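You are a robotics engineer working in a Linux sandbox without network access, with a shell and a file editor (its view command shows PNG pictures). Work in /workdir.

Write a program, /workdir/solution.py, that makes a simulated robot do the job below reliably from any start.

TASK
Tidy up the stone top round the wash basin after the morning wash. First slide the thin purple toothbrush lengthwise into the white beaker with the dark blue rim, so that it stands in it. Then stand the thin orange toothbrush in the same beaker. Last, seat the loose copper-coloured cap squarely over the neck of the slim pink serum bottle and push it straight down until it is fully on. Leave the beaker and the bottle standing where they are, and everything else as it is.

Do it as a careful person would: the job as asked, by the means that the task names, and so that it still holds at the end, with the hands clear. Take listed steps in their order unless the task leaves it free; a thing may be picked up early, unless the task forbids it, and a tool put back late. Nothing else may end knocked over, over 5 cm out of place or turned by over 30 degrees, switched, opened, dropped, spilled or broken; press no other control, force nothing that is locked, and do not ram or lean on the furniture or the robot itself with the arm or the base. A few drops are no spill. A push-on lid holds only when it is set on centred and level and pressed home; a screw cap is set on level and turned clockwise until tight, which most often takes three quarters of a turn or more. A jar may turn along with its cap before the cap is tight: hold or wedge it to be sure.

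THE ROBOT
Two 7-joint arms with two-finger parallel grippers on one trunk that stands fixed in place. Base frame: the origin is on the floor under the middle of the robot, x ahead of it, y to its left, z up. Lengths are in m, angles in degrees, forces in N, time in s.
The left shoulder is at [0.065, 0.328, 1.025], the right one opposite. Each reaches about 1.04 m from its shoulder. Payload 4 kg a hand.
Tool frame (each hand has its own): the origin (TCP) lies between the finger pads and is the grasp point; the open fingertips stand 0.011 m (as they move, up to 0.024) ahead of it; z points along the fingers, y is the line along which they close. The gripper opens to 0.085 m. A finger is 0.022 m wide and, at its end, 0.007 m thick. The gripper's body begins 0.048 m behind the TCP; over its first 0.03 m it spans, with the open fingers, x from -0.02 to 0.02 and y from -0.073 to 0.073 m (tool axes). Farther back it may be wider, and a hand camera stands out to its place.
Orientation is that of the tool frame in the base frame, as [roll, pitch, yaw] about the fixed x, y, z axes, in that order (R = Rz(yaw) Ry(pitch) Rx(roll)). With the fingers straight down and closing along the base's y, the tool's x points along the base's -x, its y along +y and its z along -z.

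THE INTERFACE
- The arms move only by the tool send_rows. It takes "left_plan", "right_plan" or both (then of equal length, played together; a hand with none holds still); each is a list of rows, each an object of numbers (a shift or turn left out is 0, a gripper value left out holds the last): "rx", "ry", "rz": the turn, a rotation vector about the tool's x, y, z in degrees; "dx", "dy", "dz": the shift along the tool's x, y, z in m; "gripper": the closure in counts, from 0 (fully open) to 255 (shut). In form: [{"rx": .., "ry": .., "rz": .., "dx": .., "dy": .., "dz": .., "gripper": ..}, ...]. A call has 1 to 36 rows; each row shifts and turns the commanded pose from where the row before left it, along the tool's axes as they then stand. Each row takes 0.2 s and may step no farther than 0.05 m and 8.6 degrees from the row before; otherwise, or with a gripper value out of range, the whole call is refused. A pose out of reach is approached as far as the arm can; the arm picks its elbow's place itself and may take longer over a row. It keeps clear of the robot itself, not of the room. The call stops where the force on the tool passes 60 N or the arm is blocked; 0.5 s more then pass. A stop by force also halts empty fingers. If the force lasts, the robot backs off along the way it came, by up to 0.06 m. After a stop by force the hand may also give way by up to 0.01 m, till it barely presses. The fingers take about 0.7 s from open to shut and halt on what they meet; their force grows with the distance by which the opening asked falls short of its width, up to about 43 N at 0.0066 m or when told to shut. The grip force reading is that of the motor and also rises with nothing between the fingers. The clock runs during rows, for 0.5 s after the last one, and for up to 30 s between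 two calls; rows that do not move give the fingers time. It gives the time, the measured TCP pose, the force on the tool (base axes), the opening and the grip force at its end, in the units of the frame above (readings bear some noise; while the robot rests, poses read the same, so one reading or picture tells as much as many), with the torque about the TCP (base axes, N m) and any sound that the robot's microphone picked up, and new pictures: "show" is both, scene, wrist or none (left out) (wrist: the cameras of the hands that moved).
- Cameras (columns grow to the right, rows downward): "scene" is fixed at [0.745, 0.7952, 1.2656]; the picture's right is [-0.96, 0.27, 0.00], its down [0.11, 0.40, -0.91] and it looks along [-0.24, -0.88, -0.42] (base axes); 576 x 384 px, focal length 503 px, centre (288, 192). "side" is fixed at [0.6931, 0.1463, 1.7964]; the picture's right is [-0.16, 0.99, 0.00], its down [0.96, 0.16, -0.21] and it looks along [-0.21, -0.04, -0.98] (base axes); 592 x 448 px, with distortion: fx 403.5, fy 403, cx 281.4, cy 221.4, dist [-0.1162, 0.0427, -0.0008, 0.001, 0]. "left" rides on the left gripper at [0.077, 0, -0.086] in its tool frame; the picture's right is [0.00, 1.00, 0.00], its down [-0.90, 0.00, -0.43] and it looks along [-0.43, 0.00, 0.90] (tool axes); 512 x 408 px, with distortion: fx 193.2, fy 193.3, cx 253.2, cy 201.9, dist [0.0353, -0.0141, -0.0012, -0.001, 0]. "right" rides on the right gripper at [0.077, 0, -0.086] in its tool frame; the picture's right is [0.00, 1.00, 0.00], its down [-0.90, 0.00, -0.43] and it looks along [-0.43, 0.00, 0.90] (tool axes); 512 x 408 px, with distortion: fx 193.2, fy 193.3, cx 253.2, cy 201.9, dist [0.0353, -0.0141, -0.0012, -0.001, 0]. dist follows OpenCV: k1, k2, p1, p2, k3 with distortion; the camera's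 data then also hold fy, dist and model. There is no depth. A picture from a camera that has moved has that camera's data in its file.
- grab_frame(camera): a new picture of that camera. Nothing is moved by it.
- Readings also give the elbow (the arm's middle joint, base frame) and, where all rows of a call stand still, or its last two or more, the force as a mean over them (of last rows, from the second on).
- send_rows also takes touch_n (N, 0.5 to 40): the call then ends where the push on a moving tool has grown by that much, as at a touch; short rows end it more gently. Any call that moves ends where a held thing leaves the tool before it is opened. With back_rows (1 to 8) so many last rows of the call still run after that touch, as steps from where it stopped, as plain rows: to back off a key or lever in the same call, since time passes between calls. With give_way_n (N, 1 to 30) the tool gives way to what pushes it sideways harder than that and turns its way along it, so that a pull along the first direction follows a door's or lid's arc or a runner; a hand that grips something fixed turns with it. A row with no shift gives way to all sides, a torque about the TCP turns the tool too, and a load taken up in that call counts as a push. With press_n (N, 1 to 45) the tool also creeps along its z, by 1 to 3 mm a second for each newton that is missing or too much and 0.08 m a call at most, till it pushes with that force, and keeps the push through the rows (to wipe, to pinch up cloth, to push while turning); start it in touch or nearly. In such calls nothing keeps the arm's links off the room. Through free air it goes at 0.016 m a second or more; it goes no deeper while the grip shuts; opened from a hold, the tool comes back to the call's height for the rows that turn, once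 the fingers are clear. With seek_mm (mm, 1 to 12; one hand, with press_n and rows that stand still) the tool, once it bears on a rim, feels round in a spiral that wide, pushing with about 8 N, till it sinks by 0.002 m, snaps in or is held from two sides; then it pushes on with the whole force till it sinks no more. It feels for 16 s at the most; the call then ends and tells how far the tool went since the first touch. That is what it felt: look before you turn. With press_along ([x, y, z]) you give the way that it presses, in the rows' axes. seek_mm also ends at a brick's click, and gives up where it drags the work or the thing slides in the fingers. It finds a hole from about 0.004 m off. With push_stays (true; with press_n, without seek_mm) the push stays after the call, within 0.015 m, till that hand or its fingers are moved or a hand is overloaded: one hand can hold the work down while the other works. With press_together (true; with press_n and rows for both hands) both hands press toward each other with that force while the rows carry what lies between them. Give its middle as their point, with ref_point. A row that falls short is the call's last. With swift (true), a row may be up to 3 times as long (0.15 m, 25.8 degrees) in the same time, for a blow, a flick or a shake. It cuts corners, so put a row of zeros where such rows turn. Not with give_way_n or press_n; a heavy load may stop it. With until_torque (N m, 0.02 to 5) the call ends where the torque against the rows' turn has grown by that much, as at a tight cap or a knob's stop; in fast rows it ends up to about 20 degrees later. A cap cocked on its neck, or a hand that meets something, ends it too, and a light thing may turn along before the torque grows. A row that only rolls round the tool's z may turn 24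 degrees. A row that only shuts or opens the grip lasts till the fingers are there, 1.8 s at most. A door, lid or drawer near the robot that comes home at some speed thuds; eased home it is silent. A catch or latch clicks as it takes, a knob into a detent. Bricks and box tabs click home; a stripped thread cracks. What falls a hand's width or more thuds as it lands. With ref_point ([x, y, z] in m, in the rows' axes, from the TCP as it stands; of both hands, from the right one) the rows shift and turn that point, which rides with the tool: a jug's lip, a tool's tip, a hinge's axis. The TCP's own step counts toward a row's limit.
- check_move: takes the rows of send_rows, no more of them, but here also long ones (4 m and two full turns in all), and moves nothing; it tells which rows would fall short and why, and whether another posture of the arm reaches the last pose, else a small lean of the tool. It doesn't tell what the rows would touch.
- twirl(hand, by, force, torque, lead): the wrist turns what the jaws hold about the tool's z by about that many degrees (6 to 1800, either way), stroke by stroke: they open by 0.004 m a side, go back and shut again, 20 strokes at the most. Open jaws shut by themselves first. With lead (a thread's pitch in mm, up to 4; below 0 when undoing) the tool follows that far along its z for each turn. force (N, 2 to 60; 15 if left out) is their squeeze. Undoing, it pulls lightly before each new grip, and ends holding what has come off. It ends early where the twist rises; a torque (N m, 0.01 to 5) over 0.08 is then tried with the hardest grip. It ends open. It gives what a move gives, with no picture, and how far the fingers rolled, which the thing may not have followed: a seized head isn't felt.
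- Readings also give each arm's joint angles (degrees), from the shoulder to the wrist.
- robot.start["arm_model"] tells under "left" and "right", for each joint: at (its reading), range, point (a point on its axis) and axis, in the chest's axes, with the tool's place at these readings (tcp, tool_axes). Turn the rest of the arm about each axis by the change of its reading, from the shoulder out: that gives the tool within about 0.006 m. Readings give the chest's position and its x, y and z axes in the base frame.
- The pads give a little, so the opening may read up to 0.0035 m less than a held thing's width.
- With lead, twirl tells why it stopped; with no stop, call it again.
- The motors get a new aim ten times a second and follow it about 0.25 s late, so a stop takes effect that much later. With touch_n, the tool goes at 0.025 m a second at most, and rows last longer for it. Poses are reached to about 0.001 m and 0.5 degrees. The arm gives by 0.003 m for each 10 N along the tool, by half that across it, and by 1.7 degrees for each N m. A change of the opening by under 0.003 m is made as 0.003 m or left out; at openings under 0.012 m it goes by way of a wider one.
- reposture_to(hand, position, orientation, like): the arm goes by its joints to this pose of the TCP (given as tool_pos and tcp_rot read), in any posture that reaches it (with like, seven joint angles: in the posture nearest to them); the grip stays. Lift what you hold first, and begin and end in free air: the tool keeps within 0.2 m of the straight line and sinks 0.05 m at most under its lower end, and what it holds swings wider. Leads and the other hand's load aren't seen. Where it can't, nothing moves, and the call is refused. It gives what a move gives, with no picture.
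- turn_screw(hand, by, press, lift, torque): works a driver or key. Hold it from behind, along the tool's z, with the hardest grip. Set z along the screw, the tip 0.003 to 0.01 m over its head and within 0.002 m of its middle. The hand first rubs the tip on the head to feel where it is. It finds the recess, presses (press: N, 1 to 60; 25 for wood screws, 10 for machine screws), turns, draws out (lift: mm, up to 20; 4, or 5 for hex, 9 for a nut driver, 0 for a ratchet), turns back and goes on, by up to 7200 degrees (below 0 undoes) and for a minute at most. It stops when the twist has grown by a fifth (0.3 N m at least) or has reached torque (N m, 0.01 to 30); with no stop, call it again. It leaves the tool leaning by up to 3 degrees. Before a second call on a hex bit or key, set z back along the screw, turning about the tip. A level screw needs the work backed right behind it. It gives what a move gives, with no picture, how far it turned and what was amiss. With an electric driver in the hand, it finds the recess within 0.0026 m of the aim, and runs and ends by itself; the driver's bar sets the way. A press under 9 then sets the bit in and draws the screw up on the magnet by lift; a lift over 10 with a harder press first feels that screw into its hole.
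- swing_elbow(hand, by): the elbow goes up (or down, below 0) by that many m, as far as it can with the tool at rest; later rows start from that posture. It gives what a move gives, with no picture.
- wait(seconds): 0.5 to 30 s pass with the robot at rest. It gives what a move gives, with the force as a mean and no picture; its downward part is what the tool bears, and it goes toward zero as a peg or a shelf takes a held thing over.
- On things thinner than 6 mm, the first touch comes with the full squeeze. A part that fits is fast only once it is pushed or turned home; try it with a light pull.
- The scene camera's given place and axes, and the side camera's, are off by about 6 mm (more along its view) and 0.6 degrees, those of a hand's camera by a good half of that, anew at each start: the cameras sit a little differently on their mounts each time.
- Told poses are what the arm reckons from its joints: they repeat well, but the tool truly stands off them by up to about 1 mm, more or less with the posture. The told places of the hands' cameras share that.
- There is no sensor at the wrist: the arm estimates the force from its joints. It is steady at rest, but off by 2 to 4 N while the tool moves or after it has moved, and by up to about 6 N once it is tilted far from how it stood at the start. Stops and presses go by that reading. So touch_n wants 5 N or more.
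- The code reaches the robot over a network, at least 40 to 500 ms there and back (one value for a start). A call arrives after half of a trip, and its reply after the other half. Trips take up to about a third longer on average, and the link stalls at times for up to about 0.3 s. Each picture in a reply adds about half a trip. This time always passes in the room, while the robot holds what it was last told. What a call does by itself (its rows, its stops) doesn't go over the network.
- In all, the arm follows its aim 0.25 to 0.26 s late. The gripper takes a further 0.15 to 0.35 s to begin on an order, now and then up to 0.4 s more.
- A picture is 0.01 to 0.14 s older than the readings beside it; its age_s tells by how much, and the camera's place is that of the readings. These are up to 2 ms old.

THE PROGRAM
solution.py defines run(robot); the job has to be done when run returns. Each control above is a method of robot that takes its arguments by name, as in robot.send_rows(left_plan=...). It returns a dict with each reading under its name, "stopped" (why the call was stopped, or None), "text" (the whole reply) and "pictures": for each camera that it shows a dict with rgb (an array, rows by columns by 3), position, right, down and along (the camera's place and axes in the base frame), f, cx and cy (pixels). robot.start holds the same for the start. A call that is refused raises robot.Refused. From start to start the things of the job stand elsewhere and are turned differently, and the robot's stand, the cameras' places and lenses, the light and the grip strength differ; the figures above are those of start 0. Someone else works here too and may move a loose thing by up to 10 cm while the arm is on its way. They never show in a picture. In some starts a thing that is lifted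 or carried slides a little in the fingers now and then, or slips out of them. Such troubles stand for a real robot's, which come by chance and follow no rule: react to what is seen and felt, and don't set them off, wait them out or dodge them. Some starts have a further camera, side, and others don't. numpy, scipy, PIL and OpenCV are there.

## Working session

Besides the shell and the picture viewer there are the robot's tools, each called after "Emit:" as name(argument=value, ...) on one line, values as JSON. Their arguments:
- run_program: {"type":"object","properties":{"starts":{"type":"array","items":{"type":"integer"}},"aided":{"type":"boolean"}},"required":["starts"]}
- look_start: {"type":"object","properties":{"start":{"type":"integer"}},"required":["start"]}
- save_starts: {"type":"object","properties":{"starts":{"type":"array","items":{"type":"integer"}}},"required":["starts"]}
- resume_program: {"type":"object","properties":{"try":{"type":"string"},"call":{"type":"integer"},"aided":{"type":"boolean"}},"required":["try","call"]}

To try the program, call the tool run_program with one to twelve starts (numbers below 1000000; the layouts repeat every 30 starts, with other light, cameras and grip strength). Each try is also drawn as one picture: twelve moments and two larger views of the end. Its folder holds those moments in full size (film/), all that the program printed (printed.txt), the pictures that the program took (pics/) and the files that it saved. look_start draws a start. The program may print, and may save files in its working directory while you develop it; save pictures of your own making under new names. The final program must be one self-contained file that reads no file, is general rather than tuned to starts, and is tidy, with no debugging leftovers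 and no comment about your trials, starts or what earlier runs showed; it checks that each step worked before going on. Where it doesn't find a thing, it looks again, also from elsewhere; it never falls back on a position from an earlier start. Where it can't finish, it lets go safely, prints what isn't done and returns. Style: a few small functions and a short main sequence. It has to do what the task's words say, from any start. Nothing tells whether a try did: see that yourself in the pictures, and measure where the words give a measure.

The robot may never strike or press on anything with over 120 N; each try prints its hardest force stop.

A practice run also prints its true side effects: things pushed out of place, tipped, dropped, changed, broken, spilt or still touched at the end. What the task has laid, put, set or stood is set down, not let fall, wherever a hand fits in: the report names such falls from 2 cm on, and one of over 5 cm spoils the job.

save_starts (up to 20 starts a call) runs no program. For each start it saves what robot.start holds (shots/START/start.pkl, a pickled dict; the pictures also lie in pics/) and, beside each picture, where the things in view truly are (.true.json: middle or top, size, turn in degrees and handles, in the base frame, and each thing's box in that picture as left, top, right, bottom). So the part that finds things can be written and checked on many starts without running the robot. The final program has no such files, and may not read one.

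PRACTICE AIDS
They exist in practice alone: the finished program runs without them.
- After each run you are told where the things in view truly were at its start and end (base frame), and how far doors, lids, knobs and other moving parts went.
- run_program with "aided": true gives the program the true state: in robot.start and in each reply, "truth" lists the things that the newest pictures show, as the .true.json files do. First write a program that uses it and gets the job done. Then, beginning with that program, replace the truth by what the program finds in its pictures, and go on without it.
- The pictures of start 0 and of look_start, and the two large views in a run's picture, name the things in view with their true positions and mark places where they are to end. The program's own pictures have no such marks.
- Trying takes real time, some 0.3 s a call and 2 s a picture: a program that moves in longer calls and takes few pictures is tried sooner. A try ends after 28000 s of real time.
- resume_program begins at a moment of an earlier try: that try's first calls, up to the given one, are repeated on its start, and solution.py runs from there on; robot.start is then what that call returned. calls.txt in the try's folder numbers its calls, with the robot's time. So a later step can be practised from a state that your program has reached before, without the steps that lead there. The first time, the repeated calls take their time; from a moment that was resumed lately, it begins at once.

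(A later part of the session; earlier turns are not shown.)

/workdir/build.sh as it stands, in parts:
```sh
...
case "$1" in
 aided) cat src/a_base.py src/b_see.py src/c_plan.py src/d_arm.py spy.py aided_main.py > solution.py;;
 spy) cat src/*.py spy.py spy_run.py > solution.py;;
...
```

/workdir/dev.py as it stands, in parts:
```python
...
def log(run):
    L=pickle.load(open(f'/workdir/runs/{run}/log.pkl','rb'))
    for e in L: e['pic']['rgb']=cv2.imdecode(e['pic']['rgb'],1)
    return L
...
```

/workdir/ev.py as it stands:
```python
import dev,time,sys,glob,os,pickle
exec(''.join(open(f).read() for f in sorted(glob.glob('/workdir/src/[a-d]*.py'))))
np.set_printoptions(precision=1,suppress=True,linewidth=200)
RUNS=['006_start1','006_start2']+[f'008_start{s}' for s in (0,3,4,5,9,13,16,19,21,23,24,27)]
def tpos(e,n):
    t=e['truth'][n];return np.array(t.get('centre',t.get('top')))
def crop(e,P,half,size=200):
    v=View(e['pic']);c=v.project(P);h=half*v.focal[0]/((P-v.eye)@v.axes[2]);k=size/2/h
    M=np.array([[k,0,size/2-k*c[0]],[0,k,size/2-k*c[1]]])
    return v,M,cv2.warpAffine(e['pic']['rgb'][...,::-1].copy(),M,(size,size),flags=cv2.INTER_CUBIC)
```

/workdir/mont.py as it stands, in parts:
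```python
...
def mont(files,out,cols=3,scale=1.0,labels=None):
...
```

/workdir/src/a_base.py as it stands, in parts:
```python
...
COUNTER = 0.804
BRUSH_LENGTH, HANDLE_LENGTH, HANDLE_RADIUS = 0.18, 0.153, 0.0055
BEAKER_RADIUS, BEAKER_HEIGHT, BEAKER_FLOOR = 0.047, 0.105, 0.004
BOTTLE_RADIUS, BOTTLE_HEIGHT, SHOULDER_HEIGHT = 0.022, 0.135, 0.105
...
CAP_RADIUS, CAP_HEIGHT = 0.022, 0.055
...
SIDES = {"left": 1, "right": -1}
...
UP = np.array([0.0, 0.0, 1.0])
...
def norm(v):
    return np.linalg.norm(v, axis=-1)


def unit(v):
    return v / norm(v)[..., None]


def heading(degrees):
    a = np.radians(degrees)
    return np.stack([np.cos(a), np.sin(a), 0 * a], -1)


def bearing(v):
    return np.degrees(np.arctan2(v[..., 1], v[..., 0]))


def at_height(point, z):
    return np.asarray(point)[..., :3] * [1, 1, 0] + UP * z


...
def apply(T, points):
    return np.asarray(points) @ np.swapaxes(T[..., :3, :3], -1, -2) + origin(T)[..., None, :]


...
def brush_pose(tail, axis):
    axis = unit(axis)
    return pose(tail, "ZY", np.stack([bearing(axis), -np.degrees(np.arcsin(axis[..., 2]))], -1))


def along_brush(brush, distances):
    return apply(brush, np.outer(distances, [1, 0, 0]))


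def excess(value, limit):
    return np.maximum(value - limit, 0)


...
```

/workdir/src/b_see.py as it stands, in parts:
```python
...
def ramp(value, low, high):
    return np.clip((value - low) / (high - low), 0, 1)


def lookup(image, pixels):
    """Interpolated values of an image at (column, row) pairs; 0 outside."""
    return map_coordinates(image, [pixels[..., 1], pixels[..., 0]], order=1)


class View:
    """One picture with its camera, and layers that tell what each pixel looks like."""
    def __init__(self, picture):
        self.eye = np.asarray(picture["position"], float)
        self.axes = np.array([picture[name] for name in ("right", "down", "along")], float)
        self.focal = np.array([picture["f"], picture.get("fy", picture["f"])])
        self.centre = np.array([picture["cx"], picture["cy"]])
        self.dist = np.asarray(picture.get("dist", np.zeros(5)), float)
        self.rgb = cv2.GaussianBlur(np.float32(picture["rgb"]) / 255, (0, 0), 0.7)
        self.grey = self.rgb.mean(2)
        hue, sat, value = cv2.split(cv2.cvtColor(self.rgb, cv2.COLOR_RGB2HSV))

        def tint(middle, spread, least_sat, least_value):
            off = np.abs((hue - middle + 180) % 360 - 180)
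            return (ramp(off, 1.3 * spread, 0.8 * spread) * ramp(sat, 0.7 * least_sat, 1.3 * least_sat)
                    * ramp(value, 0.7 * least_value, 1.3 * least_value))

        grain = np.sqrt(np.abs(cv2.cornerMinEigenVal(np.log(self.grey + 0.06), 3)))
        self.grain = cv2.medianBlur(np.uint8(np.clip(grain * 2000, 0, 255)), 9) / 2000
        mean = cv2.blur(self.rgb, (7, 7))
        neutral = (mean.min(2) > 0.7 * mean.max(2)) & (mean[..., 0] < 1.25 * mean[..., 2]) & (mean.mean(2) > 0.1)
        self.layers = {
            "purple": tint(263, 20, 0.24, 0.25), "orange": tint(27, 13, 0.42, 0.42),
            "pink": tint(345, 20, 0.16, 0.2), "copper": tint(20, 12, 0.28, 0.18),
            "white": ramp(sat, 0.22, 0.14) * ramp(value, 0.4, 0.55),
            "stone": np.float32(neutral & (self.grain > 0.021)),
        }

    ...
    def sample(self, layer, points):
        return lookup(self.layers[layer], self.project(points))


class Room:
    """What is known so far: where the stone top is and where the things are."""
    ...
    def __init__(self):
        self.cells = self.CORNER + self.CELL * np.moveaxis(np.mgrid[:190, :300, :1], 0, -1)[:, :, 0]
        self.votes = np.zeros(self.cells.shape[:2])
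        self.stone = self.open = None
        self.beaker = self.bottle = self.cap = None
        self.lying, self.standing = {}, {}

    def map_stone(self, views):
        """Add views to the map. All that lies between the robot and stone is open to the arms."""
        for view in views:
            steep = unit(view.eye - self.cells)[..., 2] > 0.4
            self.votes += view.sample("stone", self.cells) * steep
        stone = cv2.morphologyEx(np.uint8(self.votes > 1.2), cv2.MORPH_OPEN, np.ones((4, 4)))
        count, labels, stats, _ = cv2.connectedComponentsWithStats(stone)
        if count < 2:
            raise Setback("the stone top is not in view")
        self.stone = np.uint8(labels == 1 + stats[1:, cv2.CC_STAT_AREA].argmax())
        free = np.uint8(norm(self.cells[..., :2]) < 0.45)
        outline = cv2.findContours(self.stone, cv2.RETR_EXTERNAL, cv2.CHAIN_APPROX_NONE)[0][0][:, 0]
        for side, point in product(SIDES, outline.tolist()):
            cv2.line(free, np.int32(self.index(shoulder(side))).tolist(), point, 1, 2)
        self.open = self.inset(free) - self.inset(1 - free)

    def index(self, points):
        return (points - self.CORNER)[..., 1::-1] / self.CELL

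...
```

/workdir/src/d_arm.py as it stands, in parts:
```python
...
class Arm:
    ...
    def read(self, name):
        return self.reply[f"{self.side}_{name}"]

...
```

View /workdir/tmp/a.png

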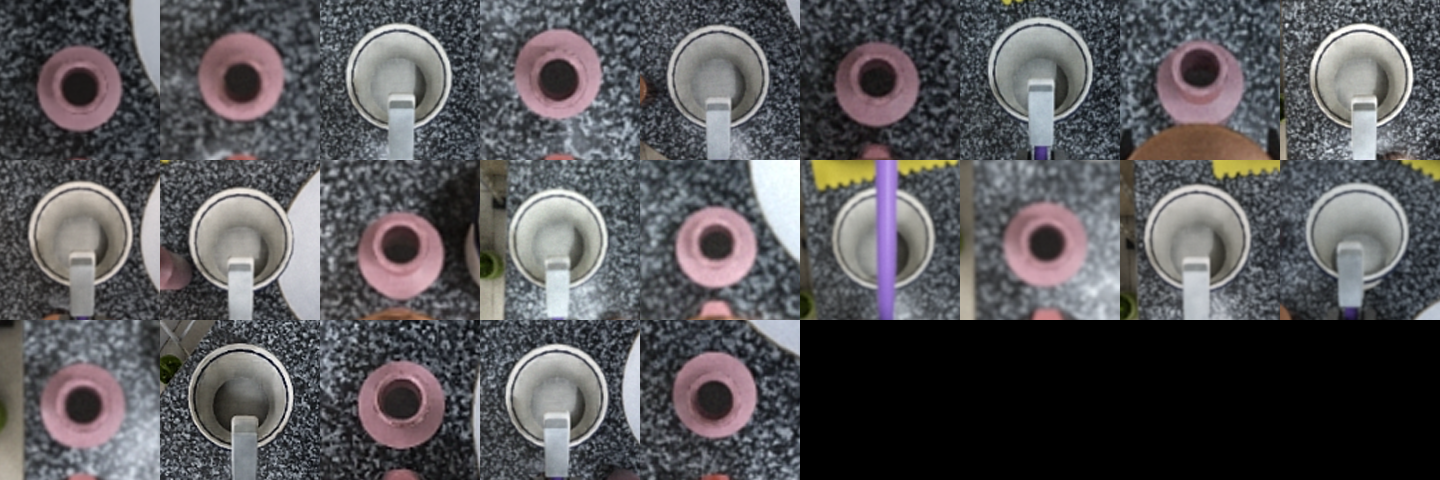

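```bash
cd /workdir && python3 - <<'EOF'
p='src/b_see.py';s=open(p).read()
s=s.replace('''            "white": ramp(sat, 0.22, 0.14) * ramp(value, 0.4, 0.55),
''','''            "white": ramp(sat, 0.22, 0.14) * ramp(cv2.medianBlur(value, 5), 0.35, 0.6), "grey": self.grey,
            "warm": ramp((red - green) / (red + green + 0.06), 0.02, 0.13),
''')
s=s.replace('''        hue, sat, value = cv2.split(cv2.cvtColor(self.rgb, cv2.COLOR_RGB2HSV))
''','''        red, green, _ = cv2.split(self.rgb)
        hue, sat, value = cv2.split(cv2.cvtColor(self.rgb, cv2.COLOR_RGB2HSV))
''')
s=s.replace('''        free = np.uint8(norm(self.cells''','''        self.top = cv2.fillConvexPoly(np.zeros_like(self.stone), cv2.convexHull(cv2.findNonZero(self.stone)), 1)
        free = np.uint8(norm(self.cells''')
s=s.replace("self.stone = self.open = None","self.stone = self.top = self.open = None")
open(p,'w').write(s)
EOF
cat > src/b_things.py <<'EOF'


# ---------------------------------------------------------------- finding things

def climb(score, start, steps, reach=2, rounds=5):
    """The numbers near the start that score best, by an ever finer grid search, and their score."""
    best = np.array(start, float)
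    for k in range(rounds):
        span = reach if k == 0 else 2
        trials = best + np.array(list(product(range(-span, span + 1), repeat=len(best)))) * steps / 2**k
        scores = score(trials)
        best = trials[scores.argmax()]
    return best, scores.max()


WAYS = heading(np.arange(0, 360, 15))


def outline(view, layer, tops, radius, depth, margin, foot_radius=None):
    """How sharply a layer ends at the outline of an upright round thing with its top at these places."""
    top = tops[:, None] + radius * WAYS
    foot = tops[:, None] + (foot_radius or radius) * WAYS - depth * UP
    foot = view.eye + (foot - view.eye) * (view.eye[2] - top[..., 2:]) / (view.eye[2] - foot[..., 2:])
    edge = np.where(((top - foot) * WAYS).sum(-1, keepdims=True) > 0, top, foot)
    return (view.sample(layer, edge - margin * WAYS) - view.sample(layer, edge + margin * WAYS)).mean(-1)


def filling(view, layer, feet, height):
    return view.sample(layer, feet[:, None] + np.outer(np.linspace(0.1, 1, 6), height * UP)).mean(-1)


def beaker_match(view, feet, margin):
    tops = feet + BEAKER_HEIGHT * UP
    edge = outline(view, "white", tops, 0.049, BEAKER_HEIGHT, margin, 0.04)
    return edge * filling(view, "white", feet, 0.08)


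def bottle_match(view, feet, margin):
    edge = outline(view, "warm", feet + SHOULDER_HEIGHT * UP, BOTTLE_RADIUS, SHOULDER_HEIGHT, margin)
    return edge * (0.3 + 0.7 * filling(view, "pink", feet, SHOULDER_HEIGHT))


def cap_match(view, feet, margin):
    tops = feet + CAP_HEIGHT * UP
    edge = outline(view, "warm", tops, CAP_RADIUS, 0, margin) + outline(view, "warm", tops, CAP_RADIUS, CAP_HEIGHT, margin)
    return edge / 2 * (1 - view.sample("pink", tops[:, None] + 0.012 * WAYS).mean(-1))


MATCHES = {"beaker": beaker_match, "bottle": bottle_match, "cap": cap_match}


def find_round(name, views, places):
    """Where among these places a round thing stands, and how well the views agree with that."""
    def score(feet, margin):
        return sum(MATCHES[name](view, feet, margin) for view in views)

    rough = places[score(places, 0.008).argmax()]
    spot, quality = climb(lambda xy: score(np.c_[xy, np.full(len(xy), COUNTER)], 0.003), rough[:2], 0.003)
    return np.r_[spot, COUNTER], quality


def brush_match(view, colour, brushes):
    """How well a picture shows a coloured handle and a white head in these poses."""
    distances = np.arange(-0.018, BRUSH_LENGTH, 0.004)
    points = along_brush(brushes, distances)
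    sight = points - view.eye
    across = unit(np.cross(brushes[..., None, :3, 0], sight))
    flank = across * (0.008 + 2 * norm(sight) / view.focal[0])[..., None]

    def ridge(layer):
        inside = view.sample(layer, points + 0.003 * across) + view.sample(layer, points - 0.003 * across)
        return (inside - view.sample(layer, points + flank) - view.sample(layer, points - flank)) / 2

    handle, head = (distances > 0) & (distances < HANDLE_LENGTH), distances > HANDLE_LENGTH
    tinted, bright = ridge(colour), ridge("grey")
    return (tinted[..., handle].sum(-1) - excess(tinted[..., ~handle], 0).sum(-1)
            + (bright - excess(tinted, 0))[..., head].sum(-1) * 1.5) / handle.sum()


def lying_poses(numbers):
    """Brush poses on the counter from the handle's middle (x, y) and its bearing."""
    axis = heading(numbers[..., 2])
    return brush_pose(at_height(numbers, COUNTER + HANDLE_RADIUS) - axis * HANDLE_LENGTH / 2, axis)


def find_lying(colour, views, room, places):
    """The pose in which a brush lies with its handle's middle at one of these places, and how well it shows."""
    seen = 0
    for view in views:
        fine = [view.sample(colour, room.cells + room.CELL / 4 * np.array([x, y, 2])) for x in (-1, 1) for y in (-1, 1)]
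        seen = seen + cv2.dilate(np.max(fine, 0), np.ones((2, 2)))
    places = places[lookup(seen, room.index(places)) > 0.2]
    if not len(places):
        return None, 0
    angles = np.arange(0, 180, 6)
    line = places[:, None, None] + heading(angles)[:, None] * np.linspace(-0.07, 0.07, 12)[:, None]
    middle, left, right = (lookup(seen, room.index(line + k * heading(angles + 90)[:, None])) for k in (0, 0.028, -0.028))
    scores = np.sqrt(excess(middle, np.maximum(left, right))).sum(-1)
    place, angle = np.unravel_index(scores.argmax(), scores.shape)
    fits = [[climb(lambda numbers: brush_match(view, colour, lying_poses(numbers)),
                   [*places[place, :2], angles[angle] + flip], np.array([0.008, 0.008, 4]), rounds=4)
             for view in views] for flip in (0, 180)]
    numbers, quality = max(max(fits, key=lambda way: sum(fit[1] for fit in way)), key=lambda fit: fit[1])
    return lying_poses(numbers), quality
EOF
cat > tmp/e1.py <<'EOF'
exec(open('ev.py').read())
def tb(t):
    u=heading(t['yaw']);return brush_pose(at_height(np.array(t['centre'])-0.09*u,COUNTER+HANDLE_RADIUS),u)
for r in RUNS:
    L=[e for e in dev.log(r) if e['tag'] in('start','survey')];tr=L[-1]
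    for noside in (0,1):
        V=[View(e['pic']) for e in L if not(noside and e['cam']=='side')];room=Room();room.map_stone(V)
        places=room.cells[room.top>0];out=f'{r[9:]:3}';t0=time.time()
        for n in MATCHES:
            p,q=find_round(n,V,places);out+=f' {n} {(p-tpos(tr,n))[:2]*1000} {q:.2f} |'
        for c in('purple','orange'):
            B,q=find_lying(c,V,room,places);d=np.linalg.inv(tb(tr['truth'][c]))@B
            out+=f' {c[0]} {apply(d,[[.09,0,0]])[0,:2]*1000-[90,0]} {bearing(d[:3,0]):.0f} {q:.2f} |'
        print(out,f'{time.time()-t0:.1f}')
EOF
python3 tmp/e1.py
```

```text
1   beaker [ 0.9 -0.2] 1.38 | bottle [2.1 8.8] 1.32 | cap [ 1.7 -1.3] 2.07 | p [-9.7  6.1] -0 1.14 | o [-11.6   0.7] 0 1.06 | 2.9
1   beaker [-0.8 -2.9] 0.94 | bottle [ 2.1 11.6] 1.08 | cap [-1.6 -4.6] 1.71 | p [-9.7  6.1] -0 1.14 | o [-11.6   0.7] 0 1.06 | 2.0
2   beaker [-1.6 -3. ] 1.21 | bottle [-0.9 -1.2] 1.71 | cap [ 0.4 -1.7] 2.42 | p [-2.8  0.4] 1 1.14 | o [ 0.8 -0.6] -0 1.08 | 2.4
2   beaker [-0.1  2.1] 1.02 | bottle [0.4 0.8] 1.37 | cap [ 0.6 -0.4] 2.00 | p [-2.8  0.4] 1 1.14 | o [ 0.8 -0.6] -0 1.08 | 1.9
0   beaker [-2.2 -0.8] 1.48 | bottle [1.9 0.5] 1.60 | cap [-1.6  1. ] 2.16 | p [-5.5 -0.7] 0 1.12 | o [ 0.9 -4.5] -0 0.87 | 2.4
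0   beaker [ 0.2 -1.3] 1.03 | bottle [5.1 0.9] 1.32 | cap [ 2.3 -0.5] 1.78 | p [ 2.5 -1.4] 0 1.11 | o [ 2.5 -0. ] 0 0.86 | 2.0
3   beaker [1.4 2.2] 1.86 | bottle [-1.4 -0.4] 0.86 | cap [-2.7 -2.1] 1.96 | p [ 0.5 -1.2] -0 1.11 | o [1.4 0.4] 1 1.00 | 2.2
3   beaker [2.  2.2] 1.58 | bottle [17.9 -7.5] 0.71 | cap [-2.5 -1.6] 1.29 | p [-2.1  2.5] 1 1.05 | o [-2.7 -0.1] 1 0.94 | 1.8
4   beaker [-4.  3.] 1.29 | bottle [-3.   3.4] 1.44 | cap [ 0.1 -2.2] 1.28 | p [-18.7 -16.8] 1 1.07 | o [-38.   -5.6] -180 0.91 | 2.5
4   beaker [-2.7 -5. ] 0.86 | bottle [5.4 0.1] 1.11 | cap [-0.4 -2.4] 1.28 | p [-18.7 -16.8] 1 1.07 | o [-7.  -4.7] 1 0.99 | 1.9
5   beaker [-0.1 -1.2] 0.99 | bottle [-0.9  1.1] 1.62 | cap [ 0.4 -2.1] 1.94 | p [-3.4 -1.7] 0 1.05 | o [1.3 2.7] -0 1.04 | 2.3
5   beaker [-0.1 -1.1] 1.00 | bottle [-1.3  1. ] 1.51 | cap [ 0.6 -1.8] 1.73 | p [-3.4 -1.7] 0 1.05 | o [1.3 2.7] -0 1.04 | 1.9
9   beaker [ 1.6 -0.8] 1.36 | bottle [0.9 1.5] 2.29 | cap [-0.8  2.3] 1.96 | p [-3.1  2.3] -0 1.10 | o [ 2.3 -3.4] 0 1.12 | 2.5
9   beaker [ 1.6 -1.2] 1.23 | bottle [0.9 1.5] 2.15 | cap [0.2 2.4] 1.76 | p [-3.1  2.3] -0 1.10 | o [ 2.3 -3.4] 0 1.12 | 2.0
13  beaker [-7.1 -2.3] 1.75 | bottle [-5.9  2.4] 1.65 | cap [-2.3 -1. ] 2.30 | p [-6. -3.] 0 1.09 | o [-1.1  4.6] -0 1.03 | 2.6
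13  beaker [-7.4 -2.5] 1.09 | bottle [-3.1 -0.1] 1.41 | cap [-1.8 -1.7] 1.89 | p [-6. -3.] 0 1.09 | o [-1.1  4.6] -0 1.03 | 2.0
16  beaker [9.  1.3] 1.43 | bottle [7.2 1.5] 1.48 | cap [8.  2.6] 1.95 | p [-2.   5.1] -1 1.07 | o [-3.8  2.6] -1 1.04 | 2.7
16  beaker [9.6 1.9] 1.02 | bottle [8.1 4.1] 1.31 | cap [7.8 2.9] 1.63 | p [-2.   5.1] -1 1.07 | o [-3.8  2.6] -1 1.04 | 2.0
19  beaker [ 1.4 -1.6] 1.23 | bottle [-1.8 -5.2] 0.91 | cap [-3.3 -5.2] 1.44 | p [4.7 6.3] -0 1.09 | o [-1.5 -6.1] 0 1.04 | 2.8
19  beaker [ 2.4 -0.3] 1.03 | bottle [7.  3.6] 0.70 | cap [4.4 0.1] 1.21 | p [4.7 6.3] -0 1.09 | o [-1.5 -6.1] 0 1.04 | 2.1
21  beaker [6.5 1. ] 1.28 | bottle [ 1.9 -0.3] 1.75 | cap [0.7 0.1] 1.49 | p [-8.4 -0.7] 0 1.11 | o [4.3 1. ] 0 1.01 | 2.6
21  beaker [6.6 1.2] 1.18 | bottle [1.2 1.5] 1.64 | cap [0.7 0.5] 1.37 | p [-8.4 -0.7] 0 1.11 | o [4.3 1. ] 0 1.01 | 1.9
23  beaker [5.8 6.8] 1.47 | bottle [4.6 4.1] 1.35 | cap [2.9 0.8] 2.16 | p [-8.9  1.8] 0 1.09 | o [-6.5  4.9] -0 1.04 | 2.4
23  beaker [1.3 1.9] 0.98 | bottle [3.4 2.1] 1.11 | cap [ 2.  -0.2] 1.86 | p [5.  1.5] 2 1.08 | o [-8.5  4.7] 1 0.97 | 1.8
24  beaker [ 4.9 -0.8] 1.43 | bottle [4.3 1.9] 1.90 | cap [1.8 1.6] 2.03 | p [-1.9  2.6] 1 1.05 | o [ 0.5 -1.4] -0 1.03 | 2.5
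24  beaker [ 4.9 -1. ] 1.32 | bottle [4.9 0.9] 1.69 | cap [1.8 1.2] 1.86 | p [-1.9  2.6] 1 1.05 | o [ 0.5 -1.4] -0 1.03 | 1.8
27  beaker [-2.   0.3] 2.03 | bottle [-2.8  3.4] 2.06 | cap [-3.2 -0.3] 2.64 | p [-1.1  1.8] -1 1.15 | o [-0.4 -1.7] 0 1.01 | 2.6
27  beaker [-1.6  0.8] 1.58 | bottle [-2.   3.4] 1.86 | cap [-2.8  0.8] 2.12 | p [-1.1  1.8] -1 1.15 | o [-0.4 -1.7] 0 1.01 | 2.1
```

```bash
cd /workdir && cat > tmp/e2.py <<'EOF'
exec(open('ev.py').read())
def tb(t):
    u=heading(t['yaw']);return brush_pose(at_height(np.array(t['centre'])-0.09*u,COUNTER+HANDLE_RADIUS),u)
for r in RUNS:
    L=dev.log(r);room=Room();room.map_stone([View(e['pic']) for e in L if e['tag'] in('start','survey')])
    def near(p): return room.cells[norm(room.cells-at_height(p,COUNTER))<0.14]
    out=f'{r[9:]:3}';o2='   '
    for e in L:
        if e['cam'] not in SIDES: continue
        c,_,w=e['tag'].partition('_')
        if c in('purple','orange') and w in('low','at','again','lost','laid','shut'):
            B,q=find_lying(c,[View(e['pic'])],room,near(np.array(e['read'][e['cam']+'_tool_pos'])))
            if B is None: out+=f' {c[0]}{w} NONE|';continue
            d=np.linalg.inv(tb(e['truth'][c]))@B;x,y=apply(d,[[.09,0,0]])[0,:2]*1000-[90,0]
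            out+=f' {c[0]}{w} {x:.0f},{y:.0f},{bearing(d[:3,0]):.0f} {q:.2f}|'
        for n,tags in(('beaker',('purple_view','orange_view','purple_check','orange_check')),('bottle',('bottle_look','neck_c','neck_a')),('cap',('cap_low','cap_at'))):
            if e['tag'] in tags:
                p,q=find_round(n,[View(e['pic'])],near(tpos(e,n)));x,y=(p-tpos(e,n))[:2]*1000;o2+=f' {e["tag"][-6:]} {x:.1f},{y:.1f} {q:.2f}|'
    print(out);print(o2)
EOF
python3 tmp/e2.py
```

```text
1   plow -3,-0,-0 1.04| pat -5,-0,-0 0.82| pshut -5,-0,-0 0.72| olow -1,7,0 0.99| oat 14,6,1 0.68| oshut 15,7,0 0.62|
    _check -81.0,-28.2 0.09| _check -51.3,132.9 0.15| ap_low -2.7,1.6 0.89| cap_at -0.9,0.7 0.77| neck_a -3.1,-0.5 0.79| neck_c -2.4,1.6 0.27|
2   plow -2,-1,0 1.15| pat NONE| pagain -3,4,-5 0.27| plow -1,-0,-0 1.12| pat -3,-1,1 0.94| pshut -3,-1,-1 0.82| olow -4,1,-0 1.06| oat -8,-0,-0 0.97| oshut -6,-0,-0 0.91|
    _check 1.2,-1.8 0.69| _check 113.6,74.4 0.27| ap_low -0.2,0.3 0.82| cap_at 0.6,-1.2 0.86| neck_a 1.3,-1.7 0.77| neck_c 4.7,2.8 0.34|
0   plow 0,2,0 1.14| pat 0,1,-0 1.05| pshut -1,0,0 0.93| plaid -1,0,-0 1.18| plow -3,-0,-0 1.12| pat -4,-0,-0 1.06| pshut -6,-1,-0 0.96| olow -1,-2,-0 0.97| oat 5,-2,0 0.68| oshut 4,-2,-1 0.59|
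    e_view -0.3,0.9 0.80| _check 0.9,-1.5 0.22| e_view 2.1,-1.9 0.57| _check -7.7,-144.6 0.32| e_look -1.4,2.0 0.51| ap_low 0.3,0.7 0.76| cap_at -0.2,0.1 0.67| neck_a 1.3,0.1 0.73| neck_c 8.2,-0.8 0.28|
3   plow 1,1,1 1.04| pat NONE| pagain 2,0,1 0.62| plow -0,1,0 1.06| pat -0,1,-1 0.73| pshut -2,1,0 0.63| olow 1,1,0 1.03| oat 17,0,-1 0.68| oshut -10,1,-1 0.60|
    e_view 0.1,2.0 0.72| _check -1.2,0.5 0.53| e_view -1.6,1.1 0.50| _check 39.1,26.7 0.13| e_look -1.4,2.9 0.77| ap_low 2.0,0.7 0.97| cap_at 2.9,-0.4 0.64| neck_a -0.2,-0.9 0.73| neck_c -2.2,2.3 0.47|
4   plow 1,-1,-0 1.07| pat 5,4,-0 0.50| pagain 19,3,180 0.63| plow 6,-0,0 1.10| pat 4,-1,-0 0.87| pshut 4,-1,0 0.81| plost 20,-0,1 0.40| plow 7,-0,1 1.13| pat 4,0,-0 0.88| pshut 4,0,-2 0.76| olow 3,1,-0 0.92| oat -3,1,-0 0.80| oshut -6,0,-0 0.70| olost -7,-1,0 0.81| olow 1,-3,1 0.89| oat 2,-2,0 0.69| oshut -21,-2,180 0.66| olaid -1,-3,-1 1.01| olow 4,-3,-0 1.02| oat 49,-3,0 0.53| oshut 1,-2,1 0.59|
    e_view 5.3,-0.6 0.80| _check 3.7,-6.0 0.26| e_view -0.8,-0.2 0.55| _check 1.0,21.9 0.14| e_look 2.8,-0.9 0.48| ap_low 2.8,5.3 1.00| cap_at 0.9,2.8 0.96| neck_a 2.8,-0.7 0.37| neck_c 2.1,-0.3 0.49|
5   plow 1,-1,0 1.11| pat 14,-1,0 0.83| pshut 1,-1,0 0.76|
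    e_view 1.3,-0.1 0.78| _check 1.1,-0.2 0.71|
9   plow 1,-1,-0 1.06| pat 2,-1,-0 0.74| pshut 3,-2,0 0.65| olow 2,-0,0 1.01| oat 2,-1,-1 0.67| oshut 26,0,0 0.55|
    e_view 2.3,1.4 0.87| _check 3.9,0.3 0.42| e_view -4.4,-4.0 0.16| _check 111.7,-70.7 0.23| e_look 0.5,1.1 0.71|
13  plow -4,-2,-0 1.15| pat -14,-2,1 0.51| pagain -3,-2,0 1.01| plow -4,-1,-0 1.14| pat 1,-1,-0 0.97| pshut -0,-1,-0 0.85| olow -1,1,-0 1.05| oat -1,2,-1 0.69| oshut -1,1,-0 0.65| olost 74,-4,-1 0.37| olow -2,-3,-0 1.03| oat 40,-4,-1 0.60| oshut 39,-1,1 0.51|
    e_view -2.7,0.7 0.66| _check -4.4,-2.5 0.65| e_view -1.8,-1.7 0.49| _check -13.2,-138.8 0.27| e_look -5.1,-0.2 0.61| ap_low -0.1,-1.0 0.99| cap_at -1.2,-1.5 0.94| neck_a -2.7,-0.9 0.74| neck_c -3.0,0.1 0.68|
16  plow -2,1,-0 1.06| pat -0,0,-0 0.82| pshut -1,1,-1 0.71| olow -5,-2,-1 1.03| oat -4,-1,-1 0.84| oshut -5,-2,-0 0.82| olaid 0,1,-0 1.03| olow 2,1,1 0.97| oat 17,1,-0 0.60| oshut 15,1,-0 0.57|
    e_view -4.8,1.5 0.43| _check -6.1,0.1 0.37| e_view -4.4,-0.9 0.36| _check -87.8,-17.7 0.23| e_look -3.9,2.0 0.40| ap_low 3.1,-1.7 0.63| cap_at 7.8,1.8 0.40| neck_a -1.6,-3.0 0.64| neck_c -3.1,1.9 0.30|
19  plow 5,2,0 1.10| pat 8,2,-0 0.94| pshut 9,2,0 0.84| plost -0,2,-0 0.98| plow 5,2,0 1.11| pat 8,2,0 0.98| pshut 12,1,0 0.83| olow 0,-3,0 0.96| oat 11,-2,1 0.62| oshut 10,-2,-1 0.70|
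    e_view 130.7,-4.0 0.17| _check 107.7,-4.4 0.26| e_view 88.7,-2.4 0.08| _check 11.1,58.3 0.16| e_look -4.2,-1.2 0.64| ap_low -0.8,-2.6 0.84| cap_at 1.8,-2.9 0.60| neck_a -0.9,-6.1 0.75| neck_c -80.8,79.1 0.52|
21  plow -3,3,1 1.12| pat -5,2,1 1.07| pshut -4,3,1 1.00| olow 2,0,-1 1.09| oat 17,1,-0 0.85| oshut 9,0,-0 0.83| olost NONE|
    e_view -1.7,1.6 0.82| _check -104.3,-14.3 0.13| e_view 84.6,6.0 0.11|
23  plow 3,5,0 1.08| pat 0,6,-1 0.57| pagain 2,5,-1 1.07| plow 3,6,-1 1.11| pat 3,5,-2 0.76| pshut 4,6,-1 0.65| olow 3,5,-0 0.99| oat 41,6,1 0.52| oshut 21,4,1 0.48|
    e_view 0.0,3.8 0.73| _check -9.3,-139.3 0.27| e_view 0.2,3.6 0.68| _check -10.1,-139.1 0.27| e_look -4.4,0.0 0.57| ap_low -1.5,-0.2 0.84| cap_at -0.4,0.3 0.75| neck_a -1.3,-3.2 0.77| neck_c -1.8,-0.8 0.25|
24  plow -3,-1,0 1.06| pat -2,-1,0 1.02| pshut -6,-2,1 0.89| olow -5,1,-1 1.03| oat -7,0,-1 0.93| oshut -8,1,-0 0.82|
    e_view 51.8,131.3 0.18| _check 49.8,136.0 0.18| e_view 45.4,140.5 0.22| _check 50.1,136.6 0.19| e_look -2.0,0.3 0.62| ap_low 1.0,3.6 0.95| cap_at 0.3,4.9 0.91| neck_a -0.7,-1.6 0.83| neck_c -3.9,0.1 0.41|
27  plow 3,-2,-0 1.12| pat 58,-1,-1 0.40| pagain 34,-0,179 0.60| plow 2,3,0 1.14| pat 2,3,0 0.83| pshut 2,3,0 0.72| olow -11,-1,0 0.79| oat -48,-1,-180 0.68| oshut -21,-1,0 0.55| olaid 7,3,-0 0.99| olow 7,3,-0 1.01| oat 27,3,1 0.67| oshut 17,3,-0 0.60|
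    e_view 1.0,2.5 0.86| _check 0.1,0.1 0.60| e_view -1.6,1.4 0.57| _check 17.6,-127.1 0.21| e_look -0.9,4.1 0.60| ap_low 2.6,1.6 0.79| cap_at 3.6,0.7 0.84| neck_a 1.0,-0.7 0.78| neck_c 7.7,-0.2 0.28|
```

```bash
cd /workdir && cat > tmp/c3.py <<'EOF'
exec(open('ev.py').read())
ims=[];lab=[]
for r,tag in (('008_start23','orange_at'),('008_start13','orange_lost'),('008_start27','orange_at'),('008_start27','purple_at'),('008_start19','orange_at'),('008_start3','orange_shut'),('008_start19','purple_view'),('008_start24','purple_view'),('008_start23','orange_check'),('008_start0','orange_check'),('008_start16','orange_view'),('008_start21','orange_view')):
    e=[e for e in dev.log(r) if e['tag']==tag and e['cam'] in SIDES][0]
    ims.append(e['pic']['rgb'][...,::-1].copy());lab.append(r[9:]+tag)
dev.mont(ims,'tmp/a.png',4,0.8,lab)
EOF
python3 tmp/c3.py
```

```text
(no output)
```

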